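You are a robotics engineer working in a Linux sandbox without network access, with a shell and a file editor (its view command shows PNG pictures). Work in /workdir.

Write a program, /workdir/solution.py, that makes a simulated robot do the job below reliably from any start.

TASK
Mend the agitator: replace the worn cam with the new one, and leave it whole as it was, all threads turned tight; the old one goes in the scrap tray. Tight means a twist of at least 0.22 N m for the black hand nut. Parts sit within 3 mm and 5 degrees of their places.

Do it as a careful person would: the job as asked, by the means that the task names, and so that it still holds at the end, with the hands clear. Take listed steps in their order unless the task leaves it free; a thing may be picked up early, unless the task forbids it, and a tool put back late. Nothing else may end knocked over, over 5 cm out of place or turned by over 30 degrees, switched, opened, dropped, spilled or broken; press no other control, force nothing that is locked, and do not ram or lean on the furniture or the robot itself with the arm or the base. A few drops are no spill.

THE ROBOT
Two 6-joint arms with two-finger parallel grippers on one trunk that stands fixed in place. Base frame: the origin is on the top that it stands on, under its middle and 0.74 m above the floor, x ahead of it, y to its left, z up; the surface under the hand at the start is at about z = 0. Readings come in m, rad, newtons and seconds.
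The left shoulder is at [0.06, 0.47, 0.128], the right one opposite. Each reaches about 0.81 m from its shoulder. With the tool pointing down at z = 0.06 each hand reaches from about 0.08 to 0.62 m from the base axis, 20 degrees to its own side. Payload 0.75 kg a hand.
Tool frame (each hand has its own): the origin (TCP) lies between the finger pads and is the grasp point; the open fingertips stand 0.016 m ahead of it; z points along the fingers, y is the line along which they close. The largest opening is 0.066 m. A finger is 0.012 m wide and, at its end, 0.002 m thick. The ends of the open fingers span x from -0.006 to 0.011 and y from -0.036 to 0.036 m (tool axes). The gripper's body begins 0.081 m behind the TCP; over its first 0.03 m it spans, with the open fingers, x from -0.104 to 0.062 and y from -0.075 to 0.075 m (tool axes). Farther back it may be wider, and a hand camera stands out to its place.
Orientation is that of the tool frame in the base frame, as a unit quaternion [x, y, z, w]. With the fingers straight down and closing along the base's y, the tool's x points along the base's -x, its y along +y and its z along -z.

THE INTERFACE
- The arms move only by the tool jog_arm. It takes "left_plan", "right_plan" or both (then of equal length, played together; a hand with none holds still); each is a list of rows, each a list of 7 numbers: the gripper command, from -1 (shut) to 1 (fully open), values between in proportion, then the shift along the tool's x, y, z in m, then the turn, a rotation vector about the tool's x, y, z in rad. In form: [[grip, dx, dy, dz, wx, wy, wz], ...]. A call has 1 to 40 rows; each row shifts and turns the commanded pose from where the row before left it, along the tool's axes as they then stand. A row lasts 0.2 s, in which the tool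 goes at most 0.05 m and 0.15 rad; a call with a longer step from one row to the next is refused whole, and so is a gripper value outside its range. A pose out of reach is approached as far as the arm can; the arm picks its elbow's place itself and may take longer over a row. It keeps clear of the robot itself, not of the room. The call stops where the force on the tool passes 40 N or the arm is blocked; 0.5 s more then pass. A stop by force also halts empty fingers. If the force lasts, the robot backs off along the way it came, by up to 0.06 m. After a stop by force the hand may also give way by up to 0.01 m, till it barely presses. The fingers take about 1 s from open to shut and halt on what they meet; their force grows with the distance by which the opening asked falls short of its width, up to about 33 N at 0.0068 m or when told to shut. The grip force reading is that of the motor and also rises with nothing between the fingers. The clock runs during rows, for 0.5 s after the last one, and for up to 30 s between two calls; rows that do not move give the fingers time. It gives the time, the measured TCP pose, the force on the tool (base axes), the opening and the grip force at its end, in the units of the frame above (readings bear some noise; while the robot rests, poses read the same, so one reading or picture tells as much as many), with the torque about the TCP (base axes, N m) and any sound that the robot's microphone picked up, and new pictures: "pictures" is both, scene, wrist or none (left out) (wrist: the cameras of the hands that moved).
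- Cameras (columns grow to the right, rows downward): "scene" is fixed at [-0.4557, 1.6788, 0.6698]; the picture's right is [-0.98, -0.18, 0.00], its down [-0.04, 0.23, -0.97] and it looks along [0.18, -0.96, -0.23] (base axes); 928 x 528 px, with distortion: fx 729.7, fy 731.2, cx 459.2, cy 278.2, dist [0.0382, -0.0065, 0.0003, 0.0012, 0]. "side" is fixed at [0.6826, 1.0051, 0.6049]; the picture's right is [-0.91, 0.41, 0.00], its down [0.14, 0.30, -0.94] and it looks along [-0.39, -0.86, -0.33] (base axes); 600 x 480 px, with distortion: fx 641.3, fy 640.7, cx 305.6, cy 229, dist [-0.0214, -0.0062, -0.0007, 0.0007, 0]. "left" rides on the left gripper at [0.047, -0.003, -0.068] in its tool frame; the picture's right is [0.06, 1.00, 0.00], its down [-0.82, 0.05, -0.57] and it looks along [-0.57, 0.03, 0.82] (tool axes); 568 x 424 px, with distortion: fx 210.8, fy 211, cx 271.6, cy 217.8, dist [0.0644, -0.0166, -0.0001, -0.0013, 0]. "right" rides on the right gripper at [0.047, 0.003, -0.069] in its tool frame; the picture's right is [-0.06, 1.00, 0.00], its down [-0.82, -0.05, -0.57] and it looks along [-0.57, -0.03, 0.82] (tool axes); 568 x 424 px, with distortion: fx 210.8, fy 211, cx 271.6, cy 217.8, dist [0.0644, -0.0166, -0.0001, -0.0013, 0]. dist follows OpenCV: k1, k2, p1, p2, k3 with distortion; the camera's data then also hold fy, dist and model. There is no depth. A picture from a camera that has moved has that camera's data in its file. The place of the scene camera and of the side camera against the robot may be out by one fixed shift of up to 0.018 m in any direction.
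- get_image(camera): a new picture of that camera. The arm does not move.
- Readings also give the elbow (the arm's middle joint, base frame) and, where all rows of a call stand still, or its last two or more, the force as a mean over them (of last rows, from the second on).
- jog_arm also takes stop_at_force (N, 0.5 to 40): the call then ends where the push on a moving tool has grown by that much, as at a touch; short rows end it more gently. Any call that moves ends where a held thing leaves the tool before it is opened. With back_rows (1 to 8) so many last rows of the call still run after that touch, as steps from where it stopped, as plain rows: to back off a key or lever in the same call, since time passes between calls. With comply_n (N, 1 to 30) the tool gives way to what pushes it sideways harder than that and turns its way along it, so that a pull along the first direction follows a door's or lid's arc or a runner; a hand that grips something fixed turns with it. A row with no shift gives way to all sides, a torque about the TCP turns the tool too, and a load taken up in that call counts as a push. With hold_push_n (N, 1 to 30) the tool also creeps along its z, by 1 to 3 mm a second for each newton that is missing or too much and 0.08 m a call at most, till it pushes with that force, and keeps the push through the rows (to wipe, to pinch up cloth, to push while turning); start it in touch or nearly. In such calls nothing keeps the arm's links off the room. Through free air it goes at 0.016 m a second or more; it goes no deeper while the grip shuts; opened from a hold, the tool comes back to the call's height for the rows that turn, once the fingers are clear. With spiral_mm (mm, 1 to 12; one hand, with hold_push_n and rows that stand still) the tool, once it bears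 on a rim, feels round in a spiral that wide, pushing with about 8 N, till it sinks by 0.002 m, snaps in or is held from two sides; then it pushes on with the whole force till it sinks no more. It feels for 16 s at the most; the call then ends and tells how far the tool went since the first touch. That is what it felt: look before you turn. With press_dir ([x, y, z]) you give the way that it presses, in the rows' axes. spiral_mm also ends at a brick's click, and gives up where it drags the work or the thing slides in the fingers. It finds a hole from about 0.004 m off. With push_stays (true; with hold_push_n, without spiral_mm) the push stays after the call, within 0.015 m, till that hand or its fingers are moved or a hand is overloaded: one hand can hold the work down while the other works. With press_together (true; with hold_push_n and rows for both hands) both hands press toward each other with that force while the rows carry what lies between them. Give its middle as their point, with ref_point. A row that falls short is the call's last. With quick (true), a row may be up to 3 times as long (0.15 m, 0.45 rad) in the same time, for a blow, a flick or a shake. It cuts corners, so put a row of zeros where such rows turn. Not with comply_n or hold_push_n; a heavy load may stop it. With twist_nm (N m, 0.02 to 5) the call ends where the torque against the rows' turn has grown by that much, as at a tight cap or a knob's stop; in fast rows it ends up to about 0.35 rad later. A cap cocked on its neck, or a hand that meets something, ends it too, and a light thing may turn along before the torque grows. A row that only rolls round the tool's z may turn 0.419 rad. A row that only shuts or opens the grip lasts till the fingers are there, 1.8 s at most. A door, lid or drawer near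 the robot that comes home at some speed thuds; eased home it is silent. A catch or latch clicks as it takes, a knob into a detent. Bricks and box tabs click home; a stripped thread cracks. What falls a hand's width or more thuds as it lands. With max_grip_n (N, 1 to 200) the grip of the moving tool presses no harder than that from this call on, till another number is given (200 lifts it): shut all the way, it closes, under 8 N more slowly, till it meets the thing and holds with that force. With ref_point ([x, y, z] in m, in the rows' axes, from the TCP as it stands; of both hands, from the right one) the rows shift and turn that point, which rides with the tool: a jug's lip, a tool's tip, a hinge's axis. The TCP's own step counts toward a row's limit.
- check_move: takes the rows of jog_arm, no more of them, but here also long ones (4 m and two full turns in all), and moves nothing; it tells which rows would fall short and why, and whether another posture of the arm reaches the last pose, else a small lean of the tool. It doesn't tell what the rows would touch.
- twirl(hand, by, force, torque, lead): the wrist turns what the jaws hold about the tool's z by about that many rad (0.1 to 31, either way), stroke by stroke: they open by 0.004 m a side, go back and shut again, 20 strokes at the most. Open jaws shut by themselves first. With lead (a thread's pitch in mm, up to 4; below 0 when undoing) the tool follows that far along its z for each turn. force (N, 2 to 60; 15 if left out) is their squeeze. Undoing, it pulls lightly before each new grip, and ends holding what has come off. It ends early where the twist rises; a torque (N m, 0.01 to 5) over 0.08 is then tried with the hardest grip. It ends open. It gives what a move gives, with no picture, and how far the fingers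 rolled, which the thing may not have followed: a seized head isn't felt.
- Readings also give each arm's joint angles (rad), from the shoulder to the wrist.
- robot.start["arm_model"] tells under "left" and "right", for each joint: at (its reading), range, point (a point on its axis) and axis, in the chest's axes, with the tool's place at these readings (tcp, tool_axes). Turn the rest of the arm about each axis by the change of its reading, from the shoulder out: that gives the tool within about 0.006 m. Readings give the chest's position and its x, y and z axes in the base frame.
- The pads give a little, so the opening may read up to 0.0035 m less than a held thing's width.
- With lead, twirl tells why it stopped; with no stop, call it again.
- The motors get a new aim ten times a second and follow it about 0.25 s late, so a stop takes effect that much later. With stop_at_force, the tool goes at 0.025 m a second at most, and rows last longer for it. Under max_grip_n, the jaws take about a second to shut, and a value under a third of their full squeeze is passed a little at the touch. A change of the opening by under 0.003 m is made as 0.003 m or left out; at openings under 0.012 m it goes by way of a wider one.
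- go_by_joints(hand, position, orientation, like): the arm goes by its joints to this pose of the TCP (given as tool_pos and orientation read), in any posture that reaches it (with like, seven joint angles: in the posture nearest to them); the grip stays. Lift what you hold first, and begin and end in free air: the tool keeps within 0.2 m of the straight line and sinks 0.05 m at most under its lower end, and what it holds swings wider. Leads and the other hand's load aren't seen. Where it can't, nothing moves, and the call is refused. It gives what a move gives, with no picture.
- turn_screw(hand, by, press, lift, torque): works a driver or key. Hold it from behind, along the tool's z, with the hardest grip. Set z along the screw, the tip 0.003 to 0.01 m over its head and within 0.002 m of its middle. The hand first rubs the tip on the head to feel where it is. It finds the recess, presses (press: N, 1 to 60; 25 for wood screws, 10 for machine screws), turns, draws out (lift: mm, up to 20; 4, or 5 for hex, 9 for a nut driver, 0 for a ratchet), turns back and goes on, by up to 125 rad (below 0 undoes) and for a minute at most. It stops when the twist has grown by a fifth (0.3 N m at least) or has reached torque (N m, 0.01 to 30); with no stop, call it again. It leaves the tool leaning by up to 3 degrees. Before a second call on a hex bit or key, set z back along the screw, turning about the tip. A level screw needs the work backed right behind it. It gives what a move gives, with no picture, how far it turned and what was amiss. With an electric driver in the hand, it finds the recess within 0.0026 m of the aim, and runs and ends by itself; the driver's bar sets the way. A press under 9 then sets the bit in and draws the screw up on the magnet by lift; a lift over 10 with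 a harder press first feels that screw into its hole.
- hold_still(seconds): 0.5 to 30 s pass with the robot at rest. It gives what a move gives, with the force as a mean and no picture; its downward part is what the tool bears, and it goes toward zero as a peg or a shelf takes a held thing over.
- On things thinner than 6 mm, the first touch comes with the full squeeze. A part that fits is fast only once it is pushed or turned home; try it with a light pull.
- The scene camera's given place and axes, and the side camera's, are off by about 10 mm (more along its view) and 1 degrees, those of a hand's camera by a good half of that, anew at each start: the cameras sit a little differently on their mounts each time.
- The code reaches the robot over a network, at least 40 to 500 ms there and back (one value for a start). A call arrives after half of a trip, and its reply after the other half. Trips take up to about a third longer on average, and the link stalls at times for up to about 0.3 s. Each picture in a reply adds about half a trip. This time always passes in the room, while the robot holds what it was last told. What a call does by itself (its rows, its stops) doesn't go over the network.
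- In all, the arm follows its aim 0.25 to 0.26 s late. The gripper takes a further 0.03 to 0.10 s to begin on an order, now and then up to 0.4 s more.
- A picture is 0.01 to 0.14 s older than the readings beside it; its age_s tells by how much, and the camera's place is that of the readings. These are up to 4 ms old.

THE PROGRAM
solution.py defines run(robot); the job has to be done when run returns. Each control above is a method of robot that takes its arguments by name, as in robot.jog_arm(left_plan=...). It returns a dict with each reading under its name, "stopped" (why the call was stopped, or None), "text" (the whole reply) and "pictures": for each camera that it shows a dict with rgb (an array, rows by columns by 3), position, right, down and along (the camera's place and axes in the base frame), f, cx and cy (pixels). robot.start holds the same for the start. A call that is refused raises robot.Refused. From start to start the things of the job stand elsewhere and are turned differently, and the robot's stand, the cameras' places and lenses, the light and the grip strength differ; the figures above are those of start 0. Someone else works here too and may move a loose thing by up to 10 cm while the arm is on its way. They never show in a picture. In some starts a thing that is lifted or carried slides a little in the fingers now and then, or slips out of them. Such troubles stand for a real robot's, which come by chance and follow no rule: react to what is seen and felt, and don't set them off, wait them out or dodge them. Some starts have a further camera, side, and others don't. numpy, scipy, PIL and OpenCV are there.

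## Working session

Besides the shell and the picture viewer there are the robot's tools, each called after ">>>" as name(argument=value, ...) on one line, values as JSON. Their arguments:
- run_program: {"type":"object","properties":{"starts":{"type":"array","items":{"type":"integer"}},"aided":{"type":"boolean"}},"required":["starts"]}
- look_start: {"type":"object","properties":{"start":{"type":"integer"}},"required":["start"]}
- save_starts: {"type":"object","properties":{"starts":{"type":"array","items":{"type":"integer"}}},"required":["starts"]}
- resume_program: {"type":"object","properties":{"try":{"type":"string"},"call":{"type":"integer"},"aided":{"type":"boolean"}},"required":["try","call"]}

Start 0 reads:
clock: 0.0
left_tool_pos: [0.2788, 0.0745, 0.3028]
left_orientation: [0.003, 1.0, 0.01, -0.006]
left_force: [-0.8, 0.0, 0.6]
left_torque: [-0.01, -0.02, -0.02]
left_grip_width: 0.066
left_grasp_force: 0.1
left_joint angles: [1.065, 0.463, 0.0, 0.649, 0.002, 2.051, 1.059]
left_elbow: [0.151, 0.3062, 0.3699]
right_tool_pos: [0.3078, -0.1746, 0.3023]
right_orientation: [-0.002, 1.0, -0.009, -0.007]
right_force: [-0.5, -0.5, 0.4]
right_torque: [0.02, -0.03, 0.02]
right_grip_width: 0.066
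right_grasp_force: 0.0
right_joint angles: [0.873, 0.148, 0.0, 1.133, 0.0, 1.885, 0.867]
right_elbow: [0.126, -0.3908, 0.4161]
chest position: [-0.0, 0.0002, 0.128]
chest axes: [[1.0, -0.0004, 0.0], [0.0004, 1.0, 0.0], [0.0, 0.0, 1.0]]
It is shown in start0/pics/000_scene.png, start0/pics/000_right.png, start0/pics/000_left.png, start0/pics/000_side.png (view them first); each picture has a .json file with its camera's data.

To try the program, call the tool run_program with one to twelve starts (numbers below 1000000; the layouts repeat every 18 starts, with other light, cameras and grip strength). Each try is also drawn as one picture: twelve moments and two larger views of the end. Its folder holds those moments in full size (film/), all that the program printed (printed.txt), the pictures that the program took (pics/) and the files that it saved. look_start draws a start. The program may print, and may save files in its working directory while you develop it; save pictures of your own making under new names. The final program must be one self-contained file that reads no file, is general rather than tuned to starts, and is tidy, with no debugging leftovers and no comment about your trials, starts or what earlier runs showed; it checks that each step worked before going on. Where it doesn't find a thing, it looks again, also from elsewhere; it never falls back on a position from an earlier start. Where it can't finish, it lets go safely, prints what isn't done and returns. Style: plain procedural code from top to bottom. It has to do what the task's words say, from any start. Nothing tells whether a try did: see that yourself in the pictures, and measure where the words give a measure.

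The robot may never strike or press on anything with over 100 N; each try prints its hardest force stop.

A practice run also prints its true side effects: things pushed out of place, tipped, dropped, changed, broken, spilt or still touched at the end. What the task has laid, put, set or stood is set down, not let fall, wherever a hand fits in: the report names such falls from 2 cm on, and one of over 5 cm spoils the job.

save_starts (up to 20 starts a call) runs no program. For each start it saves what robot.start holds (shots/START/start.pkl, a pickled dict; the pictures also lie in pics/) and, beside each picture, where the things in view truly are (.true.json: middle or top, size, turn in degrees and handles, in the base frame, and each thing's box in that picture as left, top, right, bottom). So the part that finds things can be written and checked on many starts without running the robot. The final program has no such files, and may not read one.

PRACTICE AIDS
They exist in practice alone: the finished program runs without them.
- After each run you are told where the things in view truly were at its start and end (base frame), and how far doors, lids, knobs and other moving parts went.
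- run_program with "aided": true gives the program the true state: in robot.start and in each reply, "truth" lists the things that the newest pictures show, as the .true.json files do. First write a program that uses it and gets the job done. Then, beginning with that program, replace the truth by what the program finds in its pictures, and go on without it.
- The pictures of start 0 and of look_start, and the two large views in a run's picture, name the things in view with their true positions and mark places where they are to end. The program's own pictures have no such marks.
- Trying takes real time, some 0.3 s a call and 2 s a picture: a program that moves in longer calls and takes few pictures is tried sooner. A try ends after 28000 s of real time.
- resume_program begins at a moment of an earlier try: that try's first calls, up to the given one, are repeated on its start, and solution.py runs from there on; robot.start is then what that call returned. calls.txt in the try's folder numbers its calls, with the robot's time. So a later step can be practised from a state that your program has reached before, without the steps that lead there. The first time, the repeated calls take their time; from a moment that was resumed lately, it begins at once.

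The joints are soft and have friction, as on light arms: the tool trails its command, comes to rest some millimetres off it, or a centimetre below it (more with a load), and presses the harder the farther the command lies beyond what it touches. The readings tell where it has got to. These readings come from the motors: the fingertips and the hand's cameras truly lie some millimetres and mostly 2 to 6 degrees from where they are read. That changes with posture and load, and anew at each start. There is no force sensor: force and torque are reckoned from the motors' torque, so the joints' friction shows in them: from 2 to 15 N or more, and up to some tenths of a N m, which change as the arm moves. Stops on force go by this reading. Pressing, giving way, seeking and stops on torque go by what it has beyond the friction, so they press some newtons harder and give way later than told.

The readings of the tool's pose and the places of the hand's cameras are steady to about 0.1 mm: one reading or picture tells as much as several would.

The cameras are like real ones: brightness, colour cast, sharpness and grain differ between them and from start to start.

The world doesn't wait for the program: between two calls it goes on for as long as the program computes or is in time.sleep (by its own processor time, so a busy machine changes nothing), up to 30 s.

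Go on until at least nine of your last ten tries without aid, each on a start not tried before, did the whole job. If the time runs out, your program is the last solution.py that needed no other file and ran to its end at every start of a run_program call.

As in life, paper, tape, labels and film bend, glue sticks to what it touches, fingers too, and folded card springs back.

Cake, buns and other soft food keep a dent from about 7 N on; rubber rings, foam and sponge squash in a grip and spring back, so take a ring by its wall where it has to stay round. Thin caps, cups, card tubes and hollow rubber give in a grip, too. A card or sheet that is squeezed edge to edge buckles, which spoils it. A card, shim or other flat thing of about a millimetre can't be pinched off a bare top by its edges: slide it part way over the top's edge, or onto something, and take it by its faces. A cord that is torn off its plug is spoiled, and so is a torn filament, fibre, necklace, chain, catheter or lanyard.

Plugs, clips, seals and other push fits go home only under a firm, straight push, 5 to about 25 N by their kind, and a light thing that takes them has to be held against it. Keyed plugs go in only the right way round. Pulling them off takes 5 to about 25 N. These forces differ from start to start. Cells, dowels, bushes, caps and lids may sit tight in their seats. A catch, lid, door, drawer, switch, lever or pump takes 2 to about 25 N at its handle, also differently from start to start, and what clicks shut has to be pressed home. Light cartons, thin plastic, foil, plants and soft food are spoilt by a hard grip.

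```bash
cd /workdir; ls -laR . | head -50; cat start0/pics/*.json; nproc; free -g; python3 -V
```

```text
.:
total 16
drwxr-xr-x  4 agent agent 4096 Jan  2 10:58 .
drwxr-xr-x 22 root  root  4096 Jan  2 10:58 ..
drwxr-xr-x  2 agent agent 4096 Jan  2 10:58 pics
drwxr-xr-x  3 agent agent 4096 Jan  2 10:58 start0

./pics:
total 8
drwxr-xr-x 2 agent agent 4096 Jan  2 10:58 .
drwxr-xr-x 4 agent agent 4096 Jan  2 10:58 ..

./start0:
total 12
drwxr-xr-x 3 agent agent 4096 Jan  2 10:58 .
drwxr-xr-x 4 agent agent 4096 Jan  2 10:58 ..
drwxr-xr-x 2 agent agent 4096 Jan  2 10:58 pics

./start0/pics:
total 1732
drwxr-xr-x 2 agent agent   4096 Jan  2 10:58 .
drwxr-xr-x 3 agent agent   4096 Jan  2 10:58 ..
-rw-r--r-- 1 agent agent    275 Jan  1  1970 000_left.json
-rw-r--r-- 1 agent agent 381218 Jan  1  1970 000_left.png
-rw-r--r-- 1 agent agent    278 Jan  1  1970 000_right.json
-rw-r--r-- 1 agent agent 294604 Jan  1  1970 000_right.png
-rw-r--r-- 1 agent agent    275 Jan  1  1970 000_scene.json
-rw-r--r-- 1 agent agent 630716 Jan  1  1970 000_scene.png
-rw-r--r-- 1 agent agent    277 Jan  1  1970 000_side.json
-rw-r--r-- 1 agent agent 434863 Jan  1  1970 000_side.png
{"position": [0.2325, 0.07, 0.3707], "right": [-0.053, 0.9984, 0.0202], "down": [0.8233, 0.0322, 0.5668], "along": [0.5653, 0.0468, -0.8236], "f": 210.8, "cx": 271.6, "cy": 217.8, "fy": 211.0, "dist": [0.0644, -0.0166, -0.0001, -0.0013, 0], "model": "radial", "age_s": 0.022}{"position": [0.26, -0.1708, 0.3714], "right": [0.0565, 0.9983, -0.0172], "down": [0.8245, -0.0369, 0.5646], "along": [0.563, -0.0461, -0.8252], "f": 210.8, "cx": 271.6, "cy": 217.8, "fy": 211.0, "dist": [0.0644, -0.0166, -0.0001, -0.0013, 0], "model": "radial", "age_s": 0.034}{"position": [-0.4557, 1.6788, 0.6698], "right": [-0.9831, -0.183, 0.0], "down":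 [-0.0424, 0.228, -0.9727], "along": [0.178, -0.9563, -0.2319], "f": 729.7, "cx": 459.2, "cy": 278.2, "fy": 731.2, "dist": [0.0382, -0.0065, 0.0003, 0.0012, 0], "model": "radial", "age_s": 0.031}{"position": [0.6826, 1.0051, 0.6049], "right": [-0.9114, 0.4115, 0.0], "down": [0.1357, 0.3005, -0.9441], "along": [-0.3885, -0.8604, -0.3297], "f": 641.3, "cx": 305.6, "cy": 229.0, "fy": 640.7, "dist": [-0.0214, -0.0062, -0.0007, 0.0007, 0], "model": "radial", "age_s": 0.02}2
               total        used        free      shared  buff/cache   available
Mem:               3           0           3           0           0           3
Swap:              0           0           0
Python 3.13.15
```

View /workdir/start0/pics/000_scene.png

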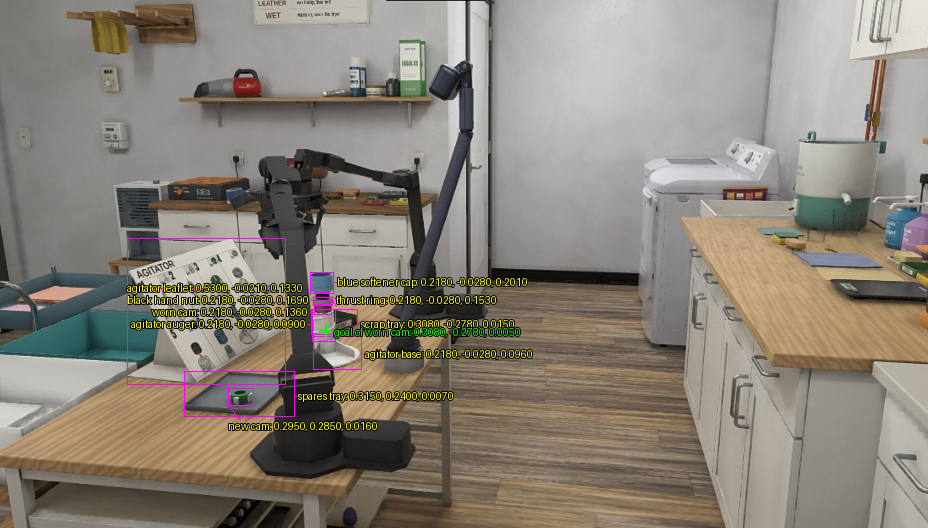

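View /workdir/start0/pics/000_right.png

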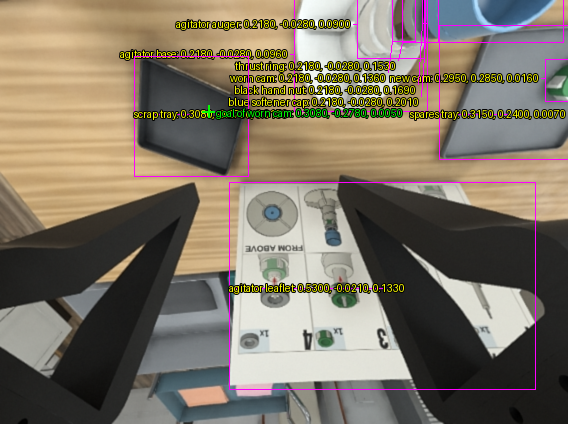

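View /workdir/start0/pics/000_left.png

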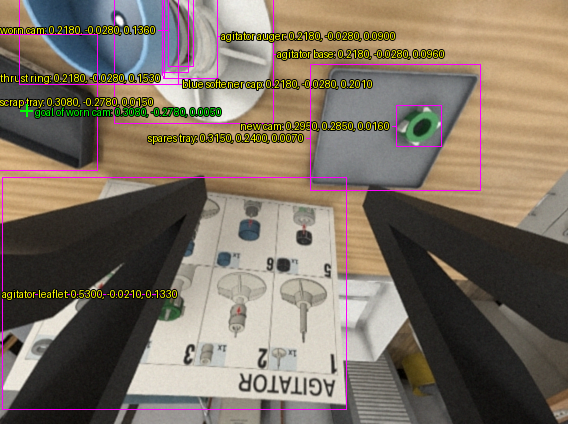

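View /workdir/start0/pics/000_side.png

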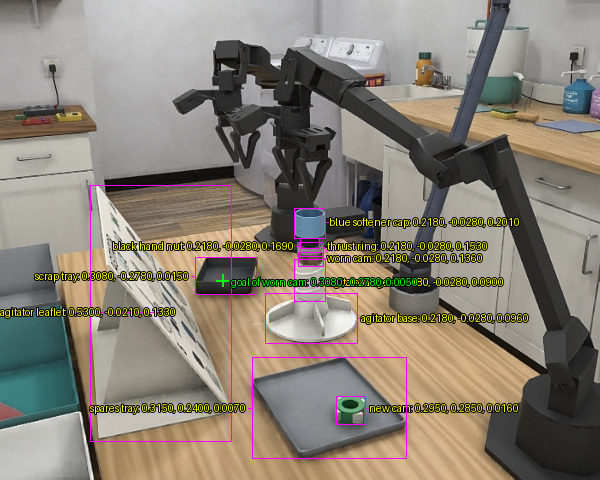

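>>> save_starts(starts=[0,1,2,3,4,5,6,7,8,9,10,11,12,13,14,15,16,17])

```text
shots/0: start.pkl, pics/000_scene.true.json, pics/000_right.true.json, pics/000_left.true.json, pics/000_side.true.json
shots/1: start.pkl, pics/000_scene.true.json, pics/000_right.true.json, pics/000_left.true.json, pics/000_side.true.json
shots/2: start.pkl, pics/000_scene.true.json, pics/000_right.true.json, pics/000_left.true.json, pics/000_side.true.json
shots/3: start.pkl, pics/000_scene.true.json, pics/000_right.true.json, pics/000_left.true.json, pics/000_side.true.json
shots/4: start.pkl, pics/000_scene.true.json, pics/000_right.true.json, pics/000_left.true.json, pics/000_side.true.json
shots/5: start.pkl, pics/000_scene.true.json, pics/000_right.true.json, pics/000_left.true.json, pics/000_side.true.json
shots/6: start.pkl, pics/000_scene.true.json, pics/000_right.true.json, pics/000_left.true.json, pics/000_side.true.json
shots/7: start.pkl, pics/000_scene.true.json, pics/000_right.true.json, pics/000_left.true.json, pics/000_side.true.json
shots/8: start.pkl, pics/000_scene.true.json, pics/000_right.true.json, pics/000_left.true.json, pics/000_side.true.json
shots/9: start.pkl, pics/000_scene.true.json, pics/000_right.true.json, pics/000_left.true.json, pics/000_side.true.json
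shots/10: start.pkl, pics/000_scene.true.json, pics/000_right.true.json, pics/000_left.true.json, pics/000_side.true.json
shots/11: start.pkl, pics/000_scene.true.json, pics/000_right.true.json, pics/000_left.true.json, pics/000_side.true.json
shots/12: start.pkl, pics/000_scene.true.json, pics/000_right.true.json, pics/000_left.true.json, pics/000_side.true.json
shots/13: start.pkl, pics/000_scene.true.json, pics/000_right.true.json, pics/000_left.true.json, pics/000_side.true.json
shots/14: start.pkl, pics/000_scene.true.json, pics/000_right.true.json, pics/000_left.true.json, pics/000_side.true.json
shots/15: start.pkl, pics/000_scene.true.json, pics/000_right.true.json, pics/000_left.true.json, pics/000_side.true.json
shots/16: start.pkl, pics/000_scene.true.json, pics/000_right.true.json, pics/000_left.true.json, pics/000_side.true.json
shots/17: start.pkl, pics/000_scene.true.json, pics/000_right.true.json, pics/000_left.true.json, pics/000_side.true.json
```

```bash
cd /workdir; ls shots/0 shots/0/pics shots/1/pics; cat shots/0/pics/000_scene.true.json; echo; python3 -c "
import pickle
s=pickle.load(open('shots/0/start.pkl','rb'))
for k,v in s.items():
    if k=='pictures':
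        for c,p in v.items(): print(c,{a:(b if a!='rgb' else b.shape) for a,b in p.items()})
    else: print(k,v)
"; pip list 2>/dev/null
```

```text
shots/0:
pics
start.pkl

shots/0/pics:
000_left.json
000_left.png
000_left.true.json
000_right.json
000_right.png
000_right.true.json
000_scene.json
000_scene.png
000_scene.true.json
000_side.json
000_side.png
000_side.true.json

shots/1/pics:
000_left.json
000_left.png
000_left.true.json
000_right.json
000_right.png
000_right.true.json
000_scene.json
000_scene.png
000_scene.true.json
000_side.json
000_side.png
000_side.true.json
{"time_s": 0.0, "things": [{"name": "agitator base", "centre": [0.218, -0.028, 0.096], "size": [0.18, 0.18, 0.192], "yaw": -53.0, "tilt": 0, "foot_top_z": [0.0, 0.192], "box": [313, 336, 361, 369]}, {"name": "agitator auger", "centre": [0.218, -0.028, 0.09], "size": [0.052, 0.049, 0.07], "yaw": -53.0, "tilt": 0, "foot_top_z": [0.055, 0.125], "box": [312, 309, 335, 341]}, {"name": "new cam", "centre": [0.295, 0.285, 0.016], "size": [0.052, 0.052, 0.022], "yaw": -90.0, "tilt": 0, "foot_top_z": [0.005, 0.027], "box": [228, 388, 253, 405]}, {"name": "thrust ring", "centre": [0.218, -0.028, 0.153], "size": [0.048, 0.046, 0.012], "yaw": -53.0, "tilt": 0, "foot_top_z": [0.147, 0.159], "box": [313, 297, 332, 305]}, {"name": "black hand nut", "centre": [0.218, -0.028, 0.169], "size": [0.034, 0.032, 0.021], "yaw": -53.0, "tilt": 0, "foot_top_z": [0.159, 0.18], "box": [315, 292, 329, 300]}, {"name": "blue softener cap", "centre": [0.218, -0.028, 0.201], "size": [0.056, 0.053, 0.04], "yaw": -53.0, "tilt": 0, "foot_top_z": [0.181, 0.221], "box": [310, 272, 333, 293]}, {"name": "worn cam", "centre": [0.218, -0.028, 0.136], "size": [0.047, 0.047, 0.022], "yaw": -53.0, "tilt": 0, "foot_top_z": [0.125, 0.147], "box":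 [314, 304, 331, 314]}, {"name": "scrap tray", "top": [0.308, -0.278, 0.005], "size": [0.134, 0.114], "yaw": -115.0}, {"name": "scrap tray", "centre": [0.308, -0.278, 0.015], "size": [0.14, 0.12, 0.03], "yaw": -115.0, "tilt": 0, "foot_top_z": [0.0, 0.03], "box": [311, 309, 357, 334]}, {"name": "agitator leaflet", "centre": [0.53, -0.021, 0.133], "size": [0.42, 0.193, 0.265], "yaw": -95.0, "tilt": 0, "foot_top_z": [0.0, 0.265], "box": [127, 238, 285, 384]}, {"name": "spares tray", "centre": [0.315, 0.24, 0.007], "size": [0.2, 0.17, 0.014], "yaw": -90.0, "tilt": 0, "foot_top_z": [0.0, 0.014], "box": [184, 371, 294, 416]}]}
stopped None
text clock: 0.0
left_tool_pos: [0.2788, 0.0745, 0.3028]
left_orientation: [0.003, 1.0, 0.01, -0.006]
left_force: [-0.8, 0.0, 0.6]
left_torque: [-0.01, -0.02, -0.02]
left_grip_width: 0.066
left_grasp_force: 0.1
left_joint angles: [1.065, 0.463, 0.0, 0.649, 0.002, 2.051, 1.059]
left_elbow: [0.151, 0.3062, 0.3699]
right_tool_pos: [0.3078, -0.1746, 0.3023]
right_orientation: [-0.002, 1.0, -0.009, -0.007]
right_force: [-0.5, -0.5, 0.4]
right_torque: [0.02, -0.03, 0.02]
right_grip_width: 0.066
right_grasp_force: 0.0
right_joint angles: [0.873, 0.148, 0.0, 1.133, 0.0, 1.885, 0.867]
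right_elbow: [0.126, -0.3908, 0.4161]
chest position: [-0.0, 0.0002, 0.128]
chest axes: [[1.0, -0.0004, 0.0], [0.0004, 1.0, 0.0], [0.0, 0.0, 1.0]]
clock 0.0
left_tool_pos [0.2788, 0.0745, 0.3028]
left_orientation [0.003, 1.0, 0.01, -0.006]
left_force [-0.8, 0.0, 0.6]
left_torque [-0.01, -0.02, -0.02]
left_grip_width 0.066
left_grasp_force 0.1
left_joint angles [1.065, 0.463, 0.0, 0.649, 0.002, 2.051, 1.059]
left_elbow [0.151, 0.3062, 0.3699]
right_tool_pos [0.3078, -0.1746, 0.3023]
right_orientation [-0.002, 1.0, -0.009, -0.007]
right_force [-0.5, -0.5, 0.4]
right_torque [0.02, -0.03, 0.02]
right_grip_width 0.066
right_grasp_force 0.0
right_joint angles [0.873, 0.148, 0.0, 1.133, 0.0, 1.885, 0.867]
right_elbow [0.126, -0.3908, 0.4161]
chest position [-0.0, 0.0002, 0.128]
chest axes [[1.0, -0.0004, 0.0], [0.0004, 1.0, 0.0], [0.0, 0.0, 1.0]]
scene {'position': array([-0.4557,  1.6788,  0.6698]), 'right': array([-0.9831, -0.183 ,  0.    ]), 'down': array([-0.0424,  0.228 , -0.9727]), 'along': array([ 0.178 , -0.9563, -0.2319]), 'f': 729.7, 'cx': 459.2, 'cy': 278.2, 'fy': 731.2, 'dist': array([ 0.0382, -0.0065,  0.0003,  0.0012,  0.    ]), 'model': 'radial', 'age_s': 0.031, 'rgb': (528, 928, 3)}
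right {'position': array([ 0.26  , -0.1708,  0.3714]), 'right': array([ 0.0565,  0.9983, -0.0172]), 'down': array([ 0.8245, -0.0369,  0.5646]), 'along': array([ 0.563 , -0.0461, -0.8252]), 'f': 210.8, 'cx': 271.6, 'cy': 217.8, 'fy': 211.0, 'dist': array([ 0.0644, -0.0166, -0.0001, -0.0013,  0.    ]), 'model': 'radial', 'age_s': 0.034, 'rgb': (424, 568, 3)}
left {'position': array([0.2325, 0.07  , 0.3707]), 'right': array([-0.053 ,  0.9984,  0.0202]), 'down': array([0.8233, 0.0322, 0.5668]), 'along': array([ 0.5653,  0.0468, -0.8236]), 'f': 210.8, 'cx': 271.6, 'cy': 217.8, 'fy': 211.0, 'dist': array([ 0.0644, -0.0166, -0.0001, -0.0013,  0.    ]), 'model': 'radial', 'age_s': 0.022, 'rgb': (424, 568, 3)}
side {'position': array([0.6826, 1.0051, 0.6049]), 'right': array([-0.9114,  0.4115,  0.    ]), 'down': array([ 0.1357,  0.3005, -0.9441]), 'along': array([-0.3885, -0.8604, -0.3297]), 'f': 641.3, 'cx': 305.6, 'cy': 229.0, 'fy': 640.7, 'dist': array([-0.0214, -0.0062, -0.0007,  0.0007,  0.    ]), 'model': 'radial', 'age_s': 0.02, 'rgb': (480, 600, 3)}
arm_model {'left': {'at': [1.06465, 0.46321, 0.00017, 0.64996, 0.00262, 2.05094, 1.05959], 'range': [[-3.05433, 3.05433], [-1.81514, 1.22173], [0.0, 0.0], [0.03491, 3.10669], [-3.05433, 3.05433], [-1.8326, 2.19911], [-3.05433, 3.05433]], 'point': [[0.06, 0.47, -0.048], [0.06, 0.47, 0.0], [0.06, 0.47, 0.0], [0.1508, 0.3062, 0.2418], [0.2378, 0.1492, 0.3302], [0.2813, 0.0708, 0.3744], [0.2799, 0.0727, 0.2696]], 'axis': [[0.0, 0.0, -1.0], [0.8746, 0.4848, 0.0], [0.0, 0.0, 0.0], [0.8746, 0.4848, 0.0], [-0.4349, 0.7847, -0.4418], [0.8752, 0.4838, -0.0023], [0.0129, -0.0186, 0.9997]], 'slides': [False, False, False, False, False, False, False], 'tcp': [0.2788, 0.0745, 0.1747], 'tool_axes': [[-0.9999, 0.0054, 0.0122], [0.0056, 0.9998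, 0.0185], [-0.0121, 0.0186, -0.9998]]}, 'right': {'at': [0.87301, 0.14748, 0.0, 1.13202, 0.00052, 1.8853, 0.86778], 'range': [[-3.05433, 3.05433], [-1.81514, 1.22173], [0.0, 0.0], [0.03491, 3.10669], [-3.05433, 3.05433], [-1.8326, 2.19911], [-3.05433, 3.05433]], 'point': [[0.06, -0.47, -0.048], [0.06, -0.47, 0.0], [0.06, -0.47, 0.0], [0.1262, -0.3911, 0.288], [0.2493, -0.2443, 0.3455], [0.3108, -0.1709, 0.3742], [0.3092, -0.1727, 0.2695]], 'axis': [[0.0, 0.0, 1.0], [-0.7662, 0.6425, 0.0], [0.0, 0.0, 0.0], [-0.7662, 0.6425, 0.0], [0.6155, 0.734, 0.2872], [-0.7663, 0.6424, 0.0005], [-0.0153, -0.0174, -0.9997]], 'slides': [False, False, False, False, False, False, False], 'tcp': [0.3078, -0.1744, 0.1745], 'tool_axes': [[-0.9999, -0.0045, 0.0146], [-0.0047, 0.9998, -0.0174], [-0.0145, -0.0174, -0.9997]]}}
```

```bash
cd /workdir; python3 -c "
import json,glob,pickle
for i in range(18):
    th={}
    for f in glob.glob(f'shots/{i}/pics/*.true.json'):
        for t in json.load(open(f))['things']:
            th[(t['name'],'top' in t)]=t
    s=pickle.load(open(f'shots/{i}/start.pkl','rb'))
    print('=====',i,list(s['pictures']),s['left_tool_pos'],s['right_tool_pos'],s['chest position'],s['arm_model']['left']['point'][0],s['arm_model']['right']['point'][0])
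    for k,t in sorted(th.items()):
        if k[1]: continue
        print('  ',k[0].ljust(20),t.get('centre'),t['size'],t['yaw'],t.get('tilt'),t.get('foot_top_z'), {a:b for a,b in t.items() if a not in ('name','centre','size','yaw','tilt','foot_top_z','box')})
"
```

```text
===== 0 ['scene', 'right', 'left', 'side'] [0.2788, 0.0745, 0.3028] [0.3078, -0.1746, 0.3023] [-0.0, 0.0002, 0.128] [0.06, 0.47, -0.048] [0.06, -0.47, -0.048]
   agitator auger       [0.218, -0.028, 0.09] [0.052, 0.049, 0.07] -53.0 0 [0.055, 0.125] {}
   agitator base        [0.218, -0.028, 0.096] [0.18, 0.18, 0.192] -53.0 0 [0.0, 0.192] {}
   agitator leaflet     [0.53, -0.021, 0.133] [0.42, 0.193, 0.265] -95.0 0 [0.0, 0.265] {}
   black hand nut       [0.218, -0.028, 0.169] [0.034, 0.032, 0.021] -53.0 0 [0.159, 0.18] {}
   blue softener cap    [0.218, -0.028, 0.201] [0.056, 0.053, 0.04] -53.0 0 [0.181, 0.221] {}
   new cam              [0.295, 0.285, 0.016] [0.052, 0.052, 0.022] -90.0 0 [0.005, 0.027] {}
   scrap tray           [0.308, -0.278, 0.015] [0.14, 0.12, 0.03] -115.0 0 [0.0, 0.03] {}
   spares tray          [0.315, 0.24, 0.007] [0.2, 0.17, 0.014] -90.0 0 [0.0, 0.014] {}
   thrust ring          [0.218, -0.028, 0.153] [0.048, 0.046, 0.012] -53.0 0 [0.147, 0.159] {}
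   worn cam             [0.218, -0.028, 0.136] [0.047, 0.047, 0.022] -53.0 0 [0.125, 0.147] {}
===== 1 ['scene', 'right', 'left', 'side'] [0.2577, 0.1321, 0.3031] [0.2734, -0.0924, 0.3029] [-0.0, -0.0, 0.1282] [0.06, 0.47, -0.048] [0.06, -0.47, -0.048]
   agitator auger       [0.243, 0.013, 0.09] [0.052, 0.049, 0.07] -105.0 0 [0.055, 0.125] {}
   agitator base        [0.243, 0.013, 0.096] [0.18, 0.18, 0.192] -105.0 0 [0.0, 0.192] {}
   agitator leaflet     [0.541, -0.028, 0.133] [0.42, 0.193, 0.265] -91.0 0 [0.0, 0.265] {}
   black hand nut       [0.243, 0.013, 0.169] [0.034, 0.032, 0.021] -105.0 0 [0.159, 0.18] {}
   blue softener cap    [0.243, 0.013, 0.201] [0.056, 0.053, 0.04] -105.0 0 [0.181, 0.221] {}
   new cam              [0.295, 0.285, 0.016] [0.052, 0.052, 0.022] -90.0 0 [0.005, 0.027] {}
   scrap tray           [0.286, -0.235, 0.015] [0.14, 0.12, 0.03] -90.0 0 [0.0, 0.03] {}
   spares tray          [0.315, 0.24, 0.007] [0.2, 0.17, 0.014] -90.0 0 [0.0, 0.014] {}
   thrust ring          [0.243, 0.013, 0.153] [0.048, 0.046, 0.012] -105.0 0 [0.147, 0.159] {}
   worn cam             [0.243, 0.013, 0.136] [0.047, 0.047, 0.022] -105.0 0 [0.125, 0.147] {}
===== 2 ['scene', 'right', 'left', 'side'] [0.2652, 0.1175, 0.3025] [0.3088, -0.1736, 0.3035] [0.0001, 0.0, 0.128] [0.06, 0.47, -0.048] [0.06, -0.47, -0.048]
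   agitator auger       [0.228, -0.017, 0.09] [0.052, 0.049, 0.07] -127.0 0 [0.055, 0.125] {}
   agitator base        [0.228, -0.017, 0.096] [0.18, 0.18, 0.192] -127.0 0 [0.0, 0.192] {}
   agitator leaflet     [0.528, -0.023, 0.133] [0.42, 0.193, 0.265] -93.0 0 [0.0, 0.265] {}
   black hand nut       [0.228, -0.017, 0.169] [0.034, 0.032, 0.021] -127.0 0 [0.159, 0.18] {}
   blue softener cap    [0.228, -0.017, 0.201] [0.056, 0.053, 0.04] -127.0 0 [0.181, 0.221] {}
   new cam              [0.295, 0.285, 0.016] [0.052, 0.052, 0.022] -90.0 0 [0.005, 0.027] {}
   scrap tray           [0.307, -0.251, 0.015] [0.14, 0.12, 0.03] -83.0 0 [0.0, 0.03] {}
   spares tray          [0.315, 0.24, 0.007] [0.2, 0.17, 0.014] -90.0 0 [0.0, 0.014] {}
   thrust ring          [0.228, -0.017, 0.153] [0.048, 0.046, 0.012] -127.0 0 [0.147, 0.159] {}
   worn cam             [0.228, -0.017, 0.136] [0.047, 0.047, 0.022] -127.0 0 [0.125, 0.147] {}
===== 3 ['scene', 'right', 'left', 'side'] [0.3099, 0.172, 0.3031] [0.2662, -0.1107, 0.303] [0.0002, 0.0, 0.1281] [0.06, 0.47, -0.048] [0.06, -0.47, -0.048]
   agitator auger       [0.257, -0.001, 0.09] [0.052, 0.049, 0.07] -78.0 0 [0.055, 0.125] {}
   agitator base        [0.257, -0.001, 0.096] [0.18, 0.18, 0.192] -78.0 0 [0.0, 0.192] {}
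   agitator leaflet     [0.543, -0.047, 0.133] [0.42, 0.193, 0.265] -91.0 0 [0.0, 0.265] {}
   black hand nut       [0.257, -0.001, 0.169] [0.034, 0.032, 0.021] -78.0 0 [0.159, 0.18] {}
   blue softener cap    [0.257, -0.001, 0.201] [0.056, 0.053, 0.04] -78.0 0 [0.181, 0.221] {}
   new cam              [0.295, 0.285, 0.016] [0.052, 0.052, 0.022] -90.0 0 [0.005, 0.027] {}
   scrap tray           [0.311, -0.236, 0.015] [0.14, 0.12, 0.03] -82.0 0 [0.0, 0.03] {}
   spares tray          [0.315, 0.24, 0.007] [0.2, 0.17, 0.014] -90.0 0 [0.0, 0.014] {}
   thrust ring          [0.257, -0.001, 0.153] [0.048, 0.046, 0.012] -78.0 0 [0.147, 0.159] {}
   worn cam             [0.257, -0.001, 0.136] [0.047, 0.047, 0.022] -78.0 0 [0.125, 0.147] {}
===== 4 ['scene', 'right', 'left', 'side'] [0.3001, 0.4686, 0.3308] [0.2811, -0.3106, 0.3357] [0.0, -0.0001, 0.1282] [0.06, 0.47, -0.048] [0.06, -0.47, -0.048]
   agitator auger       [0.185, -0.09, 0.09] [0.052, 0.049, 0.07] -91.0 0 [0.055, 0.125] {}
   agitator base        [0.185, -0.09, 0.096] [0.18, 0.18, 0.192] -91.0 0 [0.0, 0.192] {}
   agitator leaflet     [0.477, -0.068, 0.133] [0.42, 0.193, 0.265] -87.0 0 [0.0, 0.265] {}
   black hand nut       [0.185, -0.09, 0.169] [0.034, 0.032, 0.021] -91.0 0 [0.159, 0.18] {}
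   blue softener cap    [0.185, -0.09, 0.201] [0.056, 0.053, 0.04] -91.0 0 [0.181, 0.221] {}
   new cam              [0.245, 0.235, 0.016] [0.052, 0.052, 0.022] -90.0 0 [0.005, 0.027] {}
   scrap tray           [0.243, -0.326, 0.015] [0.14, 0.12, 0.03] -91.0 0 [0.0, 0.03] {}
   spares tray          [0.265, 0.19, 0.007] [0.2, 0.17, 0.014] -90.0 0 [0.0, 0.014] {}
   thrust ring          [0.185, -0.09, 0.153] [0.048, 0.046, 0.012] -91.0 0 [0.147, 0.159] {}
   worn cam             [0.185, -0.09, 0.136] [0.047, 0.047, 0.022] -91.0 0 [0.125, 0.147] {}
===== 5 ['scene', 'right', 'left', 'side'] [0.3963, 0.47, 0.2995] [0.3187, -0.3674, 0.3049] [0.0001, 0.0001, 0.1278] [0.06, 0.47, -0.048] [0.06, -0.47, -0.048]
   agitator auger       [0.18, -0.115, 0.09] [0.052, 0.049, 0.07] -80.0 0 [0.055, 0.125] {}
   agitator base        [0.18, -0.115, 0.096] [0.18, 0.18, 0.192] -80.0 0 [0.0, 0.192] {}
   agitator leaflet     [0.479, -0.036, 0.133] [0.42, 0.193, 0.265] -95.0 0 [0.0, 0.265] {}
   black hand nut       [0.18, -0.115, 0.169] [0.034, 0.032, 0.021] -80.0 0 [0.159, 0.18] {}
   blue softener cap    [0.18, -0.115, 0.201] [0.056, 0.053, 0.04] -80.0 0 [0.181, 0.221] {}
   new cam              [0.245, 0.235, 0.016] [0.052, 0.052, 0.022] -90.0 0 [0.005, 0.027] {}
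   scrap tray           [0.263, -0.328, 0.015] [0.14, 0.12, 0.03] -93.0 0 [0.0, 0.03] {}
   spares tray          [0.265, 0.19, 0.007] [0.2, 0.17, 0.014] -90.0 0 [0.0, 0.014] {}
   thrust ring          [0.18, -0.115, 0.153] [0.048, 0.046, 0.012] -80.0 0 [0.147, 0.159] {}
   worn cam             [0.18, -0.115, 0.136] [0.047, 0.047, 0.022] -80.0 0 [0.125, 0.147] {}
===== 6 ['scene', 'right', 'left', 'side'] [0.2733, 0.0944, 0.3024] [0.2586, -0.1266, 0.3032] [0.0002, 0.0001, 0.1281] [0.06, 0.47, -0.048] [0.06, -0.47, -0.048]
   agitator auger       [0.252, 0.007, 0.09] [0.052, 0.049, 0.07] -109.0 0 [0.055, 0.125] {}
   agitator base        [0.252, 0.007, 0.096] [0.18, 0.18, 0.192] -109.0 0 [0.0, 0.192] {}
   agitator leaflet     [0.494, -0.036, 0.133] [0.42, 0.193, 0.265] -90.0 0 [0.0, 0.265] {}
   black hand nut       [0.252, 0.007, 0.169] [0.034, 0.032, 0.021] -109.0 0 [0.159, 0.18] {}
   blue softener cap    [0.252, 0.007, 0.201] [0.056, 0.053, 0.04] -109.0 0 [0.181, 0.221] {}
   new cam              [0.245, 0.285, 0.016] [0.052, 0.052, 0.022] -90.0 0 [0.005, 0.027] {}
   scrap tray           [0.241, -0.277, 0.015] [0.14, 0.12, 0.03] -75.0 0 [0.0, 0.03] {}
   spares tray          [0.265, 0.24, 0.007] [0.2, 0.17, 0.014] -90.0 0 [0.0, 0.014] {}
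   thrust ring          [0.252, 0.007, 0.153] [0.048, 0.046, 0.012] -109.0 0 [0.147, 0.159] {}
   worn cam             [0.252, 0.007, 0.136] [0.047, 0.047, 0.022] -109.0 0 [0.125, 0.147] {}
===== 7 ['scene', 'right', 'left', 'side'] [0.2614, 0.1255, 0.3026] [0.2799, -0.0668, 0.3017] [-0.0, 0.0001, 0.1281] [0.06, 0.47, -0.048] [0.06, -0.47, -0.048]
   agitator auger       [0.173, 0.008, 0.09] [0.052, 0.049, 0.07] -80.0 0 [0.055, 0.125] {}
   agitator base        [0.173, 0.008, 0.096] [0.18, 0.18, 0.192] -80.0 0 [0.0, 0.192] {}
   agitator leaflet     [0.439, -0.041, 0.133] [0.42, 0.193, 0.265] -88.0 0 [0.0, 0.265] {}
   black hand nut       [0.173, 0.008, 0.169] [0.034, 0.032, 0.021] -80.0 0 [0.159, 0.18] {}
   blue softener cap    [0.173, 0.008, 0.201] [0.056, 0.053, 0.04] -80.0 0 [0.181, 0.221] {}
   new cam              [0.195, 0.285, 0.016] [0.052, 0.052, 0.022] -90.0 0 [0.005, 0.027] {}
   scrap tray           [0.199, -0.243, 0.015] [0.14, 0.12, 0.03] -108.0 0 [0.0, 0.03] {}
   spares tray          [0.215, 0.24, 0.007] [0.2, 0.17, 0.014] -90.0 0 [0.0, 0.014] {}
   thrust ring          [0.173, 0.008, 0.153] [0.048, 0.046, 0.012] -80.0 0 [0.147, 0.159] {}
   worn cam             [0.173, 0.008, 0.136] [0.047, 0.047, 0.022] -80.0 0 [0.125, 0.147] {}
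===== 8 ['scene', 'right', 'left', 'side'] [0.3003, 0.4695, 0.3237] [0.3007, -0.1857, 0.3027] [0.0, 0.0001, 0.128] [0.06, 0.47, -0.048] [0.06, -0.47, -0.048]
   agitator auger       [0.196, -0.047, 0.09] [0.052, 0.049, 0.07] -101.0 0 [0.055, 0.125] {}
   agitator base        [0.196, -0.047, 0.096] [0.18, 0.18, 0.192] -101.0 0 [0.0, 0.192] {}
   agitator leaflet     [0.489, -0.09, 0.133] [0.42, 0.193, 0.265] -92.0 0 [0.0, 0.265] {}
   black hand nut       [0.196, -0.047, 0.169] [0.034, 0.032, 0.021] -101.0 0 [0.159, 0.18] {}
   blue softener cap    [0.196, -0.047, 0.201] [0.056, 0.053, 0.04] -101.0 0 [0.181, 0.221] {}
   new cam              [0.245, 0.235, 0.016] [0.052, 0.052, 0.022] -90.0 0 [0.005, 0.027] {}
   scrap tray           [0.26, -0.335, 0.015] [0.14, 0.12, 0.03] -83.0 0 [0.0, 0.03] {}
   spares tray          [0.265, 0.19, 0.007] [0.2, 0.17, 0.014] -90.0 0 [0.0, 0.014] {}
   thrust ring          [0.196, -0.047, 0.153] [0.048, 0.046, 0.012] -101.0 0 [0.147, 0.159] {}
   worn cam             [0.196, -0.047, 0.136] [0.047, 0.047, 0.022] -101.0 0 [0.125, 0.147] {}
===== 9 ['scene', 'right', 'left', 'side'] [0.2553, 0.1368, 0.3032] [0.2596, -0.1264, 0.3032] [0.0, -0.0, 0.1279] [0.06, 0.47, -0.048] [0.06, -0.47, -0.048]
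   agitator auger       [0.2, -0.002, 0.09] [0.052, 0.049, 0.07] -108.0 0 [0.055, 0.125] {}
   agitator base        [0.2, -0.002, 0.096] [0.18, 0.18, 0.192] -108.0 0 [0.0, 0.192] {}
   agitator leaflet     [0.537, -0.052, 0.133] [0.42, 0.193, 0.265] -88.0 0 [0.0, 0.265] {}
   black hand nut       [0.2, -0.002, 0.169] [0.034, 0.032, 0.021] -108.0 0 [0.159, 0.18] {}
   blue softener cap    [0.2, -0.002, 0.201] [0.056, 0.053, 0.04] -108.0 0 [0.181, 0.221] {}
   new cam              [0.295, 0.285, 0.016] [0.052, 0.052, 0.022] -90.0 0 [0.005, 0.027] {}
   scrap tray           [0.278, -0.26, 0.015] [0.14, 0.12, 0.03] -75.0 0 [0.0, 0.03] {}
   spares tray          [0.315, 0.24, 0.007] [0.2, 0.17, 0.014] -90.0 0 [0.0, 0.014] {}
   thrust ring          [0.2, -0.002, 0.153] [0.048, 0.046, 0.012] -108.0 0 [0.147, 0.159] {}
   worn cam             [0.2, -0.002, 0.136] [0.047, 0.047, 0.022] -108.0 0 [0.125, 0.147] {}
===== 10 ['scene', 'right', 'left', 'side'] [0.2779, 0.0822, 0.3029] [0.3079, -0.1728, 0.3035] [0.0001, 0.0001, 0.128] [0.06, 0.47, -0.048] [0.06, -0.47, -0.048]
   agitator auger       [0.182, -0.044, 0.09] [0.052, 0.049, 0.07] -118.0 0 [0.055, 0.125] {}
   agitator base        [0.182, -0.044, 0.096] [0.18, 0.18, 0.192] -118.0 0 [0.0, 0.192] {}
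   agitator leaflet     [0.54, -0.032, 0.133] [0.42, 0.193, 0.265] -89.0 0 [0.0, 0.265] {}
   black hand nut       [0.182, -0.044, 0.169] [0.034, 0.032, 0.021] -118.0 0 [0.159, 0.18] {}
   blue softener cap    [0.182, -0.044, 0.201] [0.056, 0.053, 0.04] -118.0 0 [0.181, 0.221] {}
   new cam              [0.295, 0.285, 0.016] [0.052, 0.052, 0.022] -90.0 0 [0.005, 0.027] {}
   scrap tray           [0.307, -0.264, 0.015] [0.14, 0.12, 0.03] -102.0 0 [0.0, 0.03] {}
   spares tray          [0.315, 0.24, 0.007] [0.2, 0.17, 0.014] -90.0 0 [0.0, 0.014] {}
   thrust ring          [0.182, -0.044, 0.153] [0.048, 0.046, 0.012] -118.0 0 [0.147, 0.159] {}
   worn cam             [0.182, -0.044, 0.136] [0.047, 0.047, 0.022] -118.0 0 [0.125, 0.147] {}
===== 11 ['scene', 'right', 'left', 'side'] [0.2774, 0.0812, 0.3026] [0.2905, -0.2025, 0.3031] [-0.0001, -0.0001, 0.1279] [0.06, 0.47, -0.048] [0.06, -0.47, -0.048]
   agitator auger       [0.204, -0.049, 0.09] [0.052, 0.049, 0.07] -84.0 0 [0.055, 0.125] {}
   agitator base        [0.204, -0.049, 0.096] [0.18, 0.18, 0.192] -84.0 0 [0.0, 0.192] {}
   agitator leaflet     [0.415, -0.05, 0.133] [0.42, 0.193, 0.265] -90.0 0 [0.0, 0.265] {}
   black hand nut       [0.204, -0.049, 0.169] [0.034, 0.032, 0.021] -84.0 0 [0.159, 0.18] {}
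   blue softener cap    [0.204, -0.049, 0.201] [0.056, 0.053, 0.04] -84.0 0 [0.181, 0.221] {}
   new cam              [0.195, 0.285, 0.016] [0.052, 0.052, 0.022] -90.0 0 [0.005, 0.027] {}
   scrap tray           [0.215, -0.27, 0.015] [0.14, 0.12, 0.03] -76.0 0 [0.0, 0.03] {}
   spares tray          [0.215, 0.24, 0.007] [0.2, 0.17, 0.014] -90.0 0 [0.0, 0.014] {}
   thrust ring          [0.204, -0.049, 0.153] [0.048, 0.046, 0.012] -84.0 0 [0.147, 0.159] {}
   worn cam             [0.204, -0.049, 0.136] [0.047, 0.047, 0.022] -84.0 0 [0.125, 0.147] {}
===== 12 ['scene', 'right', 'left', 'side'] [0.2715, 0.0995, 0.3023] [0.258, -0.1284, 0.303] [-0.0002, -0.0, 0.1281] [0.06, 0.47, -0.048] [0.06, -0.47, -0.048]
   agitator auger       [0.189, -0.028, 0.09] [0.052, 0.049, 0.07] -109.0 0 [0.055, 0.125] {}
   agitator base        [0.189, -0.028, 0.096] [0.18, 0.18, 0.192] -109.0 0 [0.0, 0.192] {}
   agitator leaflet     [0.421, -0.015, 0.133] [0.42, 0.193, 0.265] -92.0 0 [0.0, 0.265] {}
   black hand nut       [0.189, -0.028, 0.169] [0.034, 0.032, 0.021] -109.0 0 [0.159, 0.18] {}
   blue softener cap    [0.189, -0.028, 0.201] [0.056, 0.053, 0.04] -109.0 0 [0.181, 0.221] {}
   new cam              [0.195, 0.285, 0.016] [0.052, 0.052, 0.022] -90.0 0 [0.005, 0.027] {}
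   scrap tray           [0.204, -0.257, 0.015] [0.14, 0.12, 0.03] -109.0 0 [0.0, 0.03] {}
   spares tray          [0.215, 0.24, 0.007] [0.2, 0.17, 0.014] -90.0 0 [0.0, 0.014] {}
   thrust ring          [0.189, -0.028, 0.153] [0.048, 0.046, 0.012] -109.0 0 [0.147, 0.159] {}
   worn cam             [0.189, -0.028, 0.136] [0.047, 0.047, 0.022] -109.0 0 [0.125, 0.147] {}
===== 13 ['scene', 'right', 'left', 'side'] [0.2981, 0.192, 0.3337] [0.2822, -0.058, 0.3023] [0.0001, 0.0, 0.128] [0.06, 0.47, -0.048] [0.06, -0.47, -0.048]
   agitator auger       [0.26, 0.025, 0.09] [0.052, 0.049, 0.07] -89.0 0 [0.055, 0.125] {}
   agitator base        [0.26, 0.025, 0.096] [0.18, 0.18, 0.192] -89.0 0 [0.0, 0.192] {}
   agitator leaflet     [0.485, 0.007, 0.133] [0.42, 0.193, 0.265] -88.0 0 [0.0, 0.265] {}
   black hand nut       [0.26, 0.025, 0.169] [0.034, 0.032, 0.021] -89.0 0 [0.159, 0.18] {}
   blue softener cap    [0.26, 0.025, 0.201] [0.056, 0.053, 0.04] -89.0 0 [0.181, 0.221] {}
   new cam              [0.245, 0.335, 0.016] [0.052, 0.052, 0.022] -90.0 0 [0.005, 0.027] {}
   scrap tray           [0.245, -0.17, 0.015] [0.14, 0.12, 0.03] -110.0 0 [0.0, 0.03] {}
   spares tray          [0.265, 0.29, 0.007] [0.2, 0.17, 0.014] -90.0 0 [0.0, 0.014] {}
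   thrust ring          [0.26, 0.025, 0.153] [0.048, 0.046, 0.012] -89.0 0 [0.147, 0.159] {}
   worn cam             [0.26, 0.025, 0.136] [0.047, 0.047, 0.022] -89.0 0 [0.125, 0.147] {}
===== 14 ['scene', 'right', 'left', 'side'] [0.2579, 0.1307, 0.3032] [0.2661, -0.1127, 0.3273] [-0.0001, 0.0001, 0.1281] [0.06, 0.47, -0.048] [0.06, -0.47, -0.048]
   agitator auger       [0.199, -0.01, 0.09] [0.052, 0.049, 0.07] -123.0 0 [0.055, 0.125] {}
   agitator base        [0.199, -0.01, 0.096] [0.18, 0.18, 0.192] -123.0 0 [0.0, 0.192] {}
   agitator leaflet     [0.526, -0.024, 0.133] [0.42, 0.193, 0.265] -89.0 0 [0.0, 0.265] {}
   black hand nut       [0.199, -0.01, 0.169] [0.034, 0.032, 0.021] -123.0 0 [0.159, 0.18] {}
   blue softener cap    [0.199, -0.01, 0.201] [0.056, 0.053, 0.04] -123.0 0 [0.181, 0.221] {}
   new cam              [0.295, 0.285, 0.016] [0.052, 0.052, 0.022] -90.0 0 [0.005, 0.027] {}
   scrap tray           [0.285, -0.279, 0.015] [0.14, 0.12, 0.03] -87.0 0 [0.0, 0.03] {}
   spares tray          [0.315, 0.24, 0.007] [0.2, 0.17, 0.014] -90.0 0 [0.0, 0.014] {}
   thrust ring          [0.199, -0.01, 0.153] [0.048, 0.046, 0.012] -123.0 0 [0.147, 0.159] {}
   worn cam             [0.199, -0.01, 0.136] [0.047, 0.047, 0.022] -123.0 0 [0.125, 0.147] {}
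===== 15 ['scene', 'right', 'left', 'side'] [0.2763, 0.0856, 0.3025] [0.3109, -0.1679, 0.3028] [-0.0001, 0.0, 0.1279] [0.06, 0.47, -0.048] [0.06, -0.47, -0.048]
   agitator auger       [0.23, -0.024, 0.09] [0.052, 0.049, 0.07] -139.0 0 [0.055, 0.125] {}
   agitator base        [0.23, -0.024, 0.096] [0.18, 0.18, 0.192] -139.0 0 [0.0, 0.192] {}
   agitator leaflet     [0.527, -0.047, 0.133] [0.42, 0.193, 0.265] -93.0 0 [0.0, 0.265] {}
   black hand nut       [0.23, -0.024, 0.169] [0.034, 0.032, 0.021] -139.0 0 [0.159, 0.18] {}
   blue softener cap    [0.23, -0.024, 0.201] [0.056, 0.053, 0.04] -139.0 0 [0.181, 0.221] {}
   new cam              [0.295, 0.285, 0.016] [0.052, 0.052, 0.022] -90.0 0 [0.005, 0.027] {}
   scrap tray           [0.292, -0.264, 0.015] [0.14, 0.12, 0.03] -67.0 0 [0.0, 0.03] {}
   spares tray          [0.315, 0.24, 0.007] [0.2, 0.17, 0.014] -90.0 0 [0.0, 0.014] {}
   thrust ring          [0.23, -0.024, 0.153] [0.048, 0.046, 0.012] -139.0 0 [0.147, 0.159] {}
   worn cam             [0.23, -0.024, 0.136] [0.047, 0.047, 0.022] -139.0 0 [0.125, 0.147] {}
===== 16 ['scene', 'right', 'left', 'side'] [0.2628, 0.1204, 0.3027] [0.2723, -0.0942, 0.3026] [-0.0001, 0.0001, 0.128] [0.06, 0.47, -0.048] [0.06, -0.47, -0.048]
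   agitator auger       [0.207, 0.004, 0.09] [0.052, 0.049, 0.07] -108.0 0 [0.055, 0.125] {}
   agitator base        [0.207, 0.004, 0.096] [0.18, 0.18, 0.192] -108.0 0 [0.0, 0.192] {}
   agitator leaflet     [0.442, -0.02, 0.133] [0.42, 0.193, 0.265] -90.0 0 [0.0, 0.265] {}
   black hand nut       [0.207, 0.004, 0.169] [0.034, 0.032, 0.021] -108.0 0 [0.159, 0.18] {}
   blue softener cap    [0.207, 0.004, 0.201] [0.056, 0.053, 0.04] -108.0 0 [0.181, 0.221] {}
   new cam              [0.195, 0.285, 0.016] [0.052, 0.052, 0.022] -90.0 0 [0.005, 0.027] {}
   scrap tray           [0.191, -0.283, 0.015] [0.14, 0.12, 0.03] -77.0 0 [0.0, 0.03] {}
   spares tray          [0.215, 0.24, 0.007] [0.2, 0.17, 0.014] -90.0 0 [0.0, 0.014] {}
   thrust ring          [0.207, 0.004, 0.153] [0.048, 0.046, 0.012] -108.0 0 [0.147, 0.159] {}
   worn cam             [0.207, 0.004, 0.136] [0.047, 0.047, 0.022] -108.0 0 [0.125, 0.147] {}
===== 17 ['scene', 'right', 'left', 'side'] [0.2629, 0.1211, 0.3024] [0.2685, -0.1048, 0.303] [-0.0001, 0.0001, 0.128] [0.06, 0.47, -0.048] [0.06, -0.47, -0.048]
   agitator auger       [0.251, 0.017, 0.09] [0.052, 0.049, 0.07] -82.0 0 [0.055, 0.125] {}
   agitator base        [0.251, 0.017, 0.096] [0.18, 0.18, 0.192] -82.0 0 [0.0, 0.192] {}
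   agitator leaflet     [0.542, -0.018, 0.133] [0.42, 0.193, 0.265] -89.0 0 [0.0, 0.265] {}
   black hand nut       [0.251, 0.017, 0.169] [0.034, 0.032, 0.021] -82.0 0 [0.159, 0.18] {}
   blue softener cap    [0.251, 0.017, 0.201] [0.056, 0.053, 0.04] -82.0 0 [0.181, 0.221] {}
   new cam              [0.295, 0.285, 0.016] [0.052, 0.052, 0.022] -90.0 0 [0.005, 0.027] {}
   scrap tray           [0.277, -0.258, 0.015] [0.14, 0.12, 0.03] -99.0 0 [0.0, 0.03] {}
   spares tray          [0.315, 0.24, 0.007] [0.2, 0.17, 0.014] -90.0 0 [0.0, 0.014] {}
   thrust ring          [0.251, 0.017, 0.153] [0.048, 0.046, 0.012] -82.0 0 [0.147, 0.159] {}
   worn cam             [0.251, 0.017, 0.136] [0.047, 0.047, 0.022] -82.0 0 [0.125, 0.147] {}
```

```bash
cd /workdir; mkdir -p v; cat > montage.py <<'E'
import sys,cv2,numpy as np
def montage(files,out,cols=3,scale=1.0,crop=None,label=True):
    ims=[]
    for f in files:
        im=cv2.imread(f) if isinstance(f,str) else f
        if crop: im=im[crop[1]:crop[3],crop[0]:crop[2]]
        im=cv2.resize(im,None,fx=scale,fy=scale,interpolation=cv2.INTER_CUBIC if scale>1 else cv2.INTER_AREA)
        if label and isinstance(f,str): cv2.putText(im,f[-30:],(3,12),0,0.4,(0,255,255),1)
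        ims.append(im)
    h=max(i.shape[0] for i in ims); w=max(i.shape[1] for i in ims)
    rows=(len(ims)+cols-1)//cols
    M=np.zeros((rows*h,cols*w,3),np.uint8)
    for k,i in enumerate(ims): M[k//cols*h:k//cols*h+i.shape[0],k%cols*w:k%cols*w+i.shape[1]]=i
    cv2.imwrite(out,M)
if __name__=='__main__':
    montage(sys.argv[4:],sys.argv[1],int(sys.argv[2]),float(sys.argv[3]))
E
python3 -c "
from montage import *
montage([f'shots/{i}/pics/000_side.png' for i in range(0,9)],'v/a.png',3,1)
montage([f'shots/{i}/pics/000_scene.png' for i in range(0,12)],'v/b.png',3,0.7)
montage([f'shots/0/pics/000_side.png'],'v/c.png',1,5,crop=(240,190,400,440))
"
```

```text
(no output)
```

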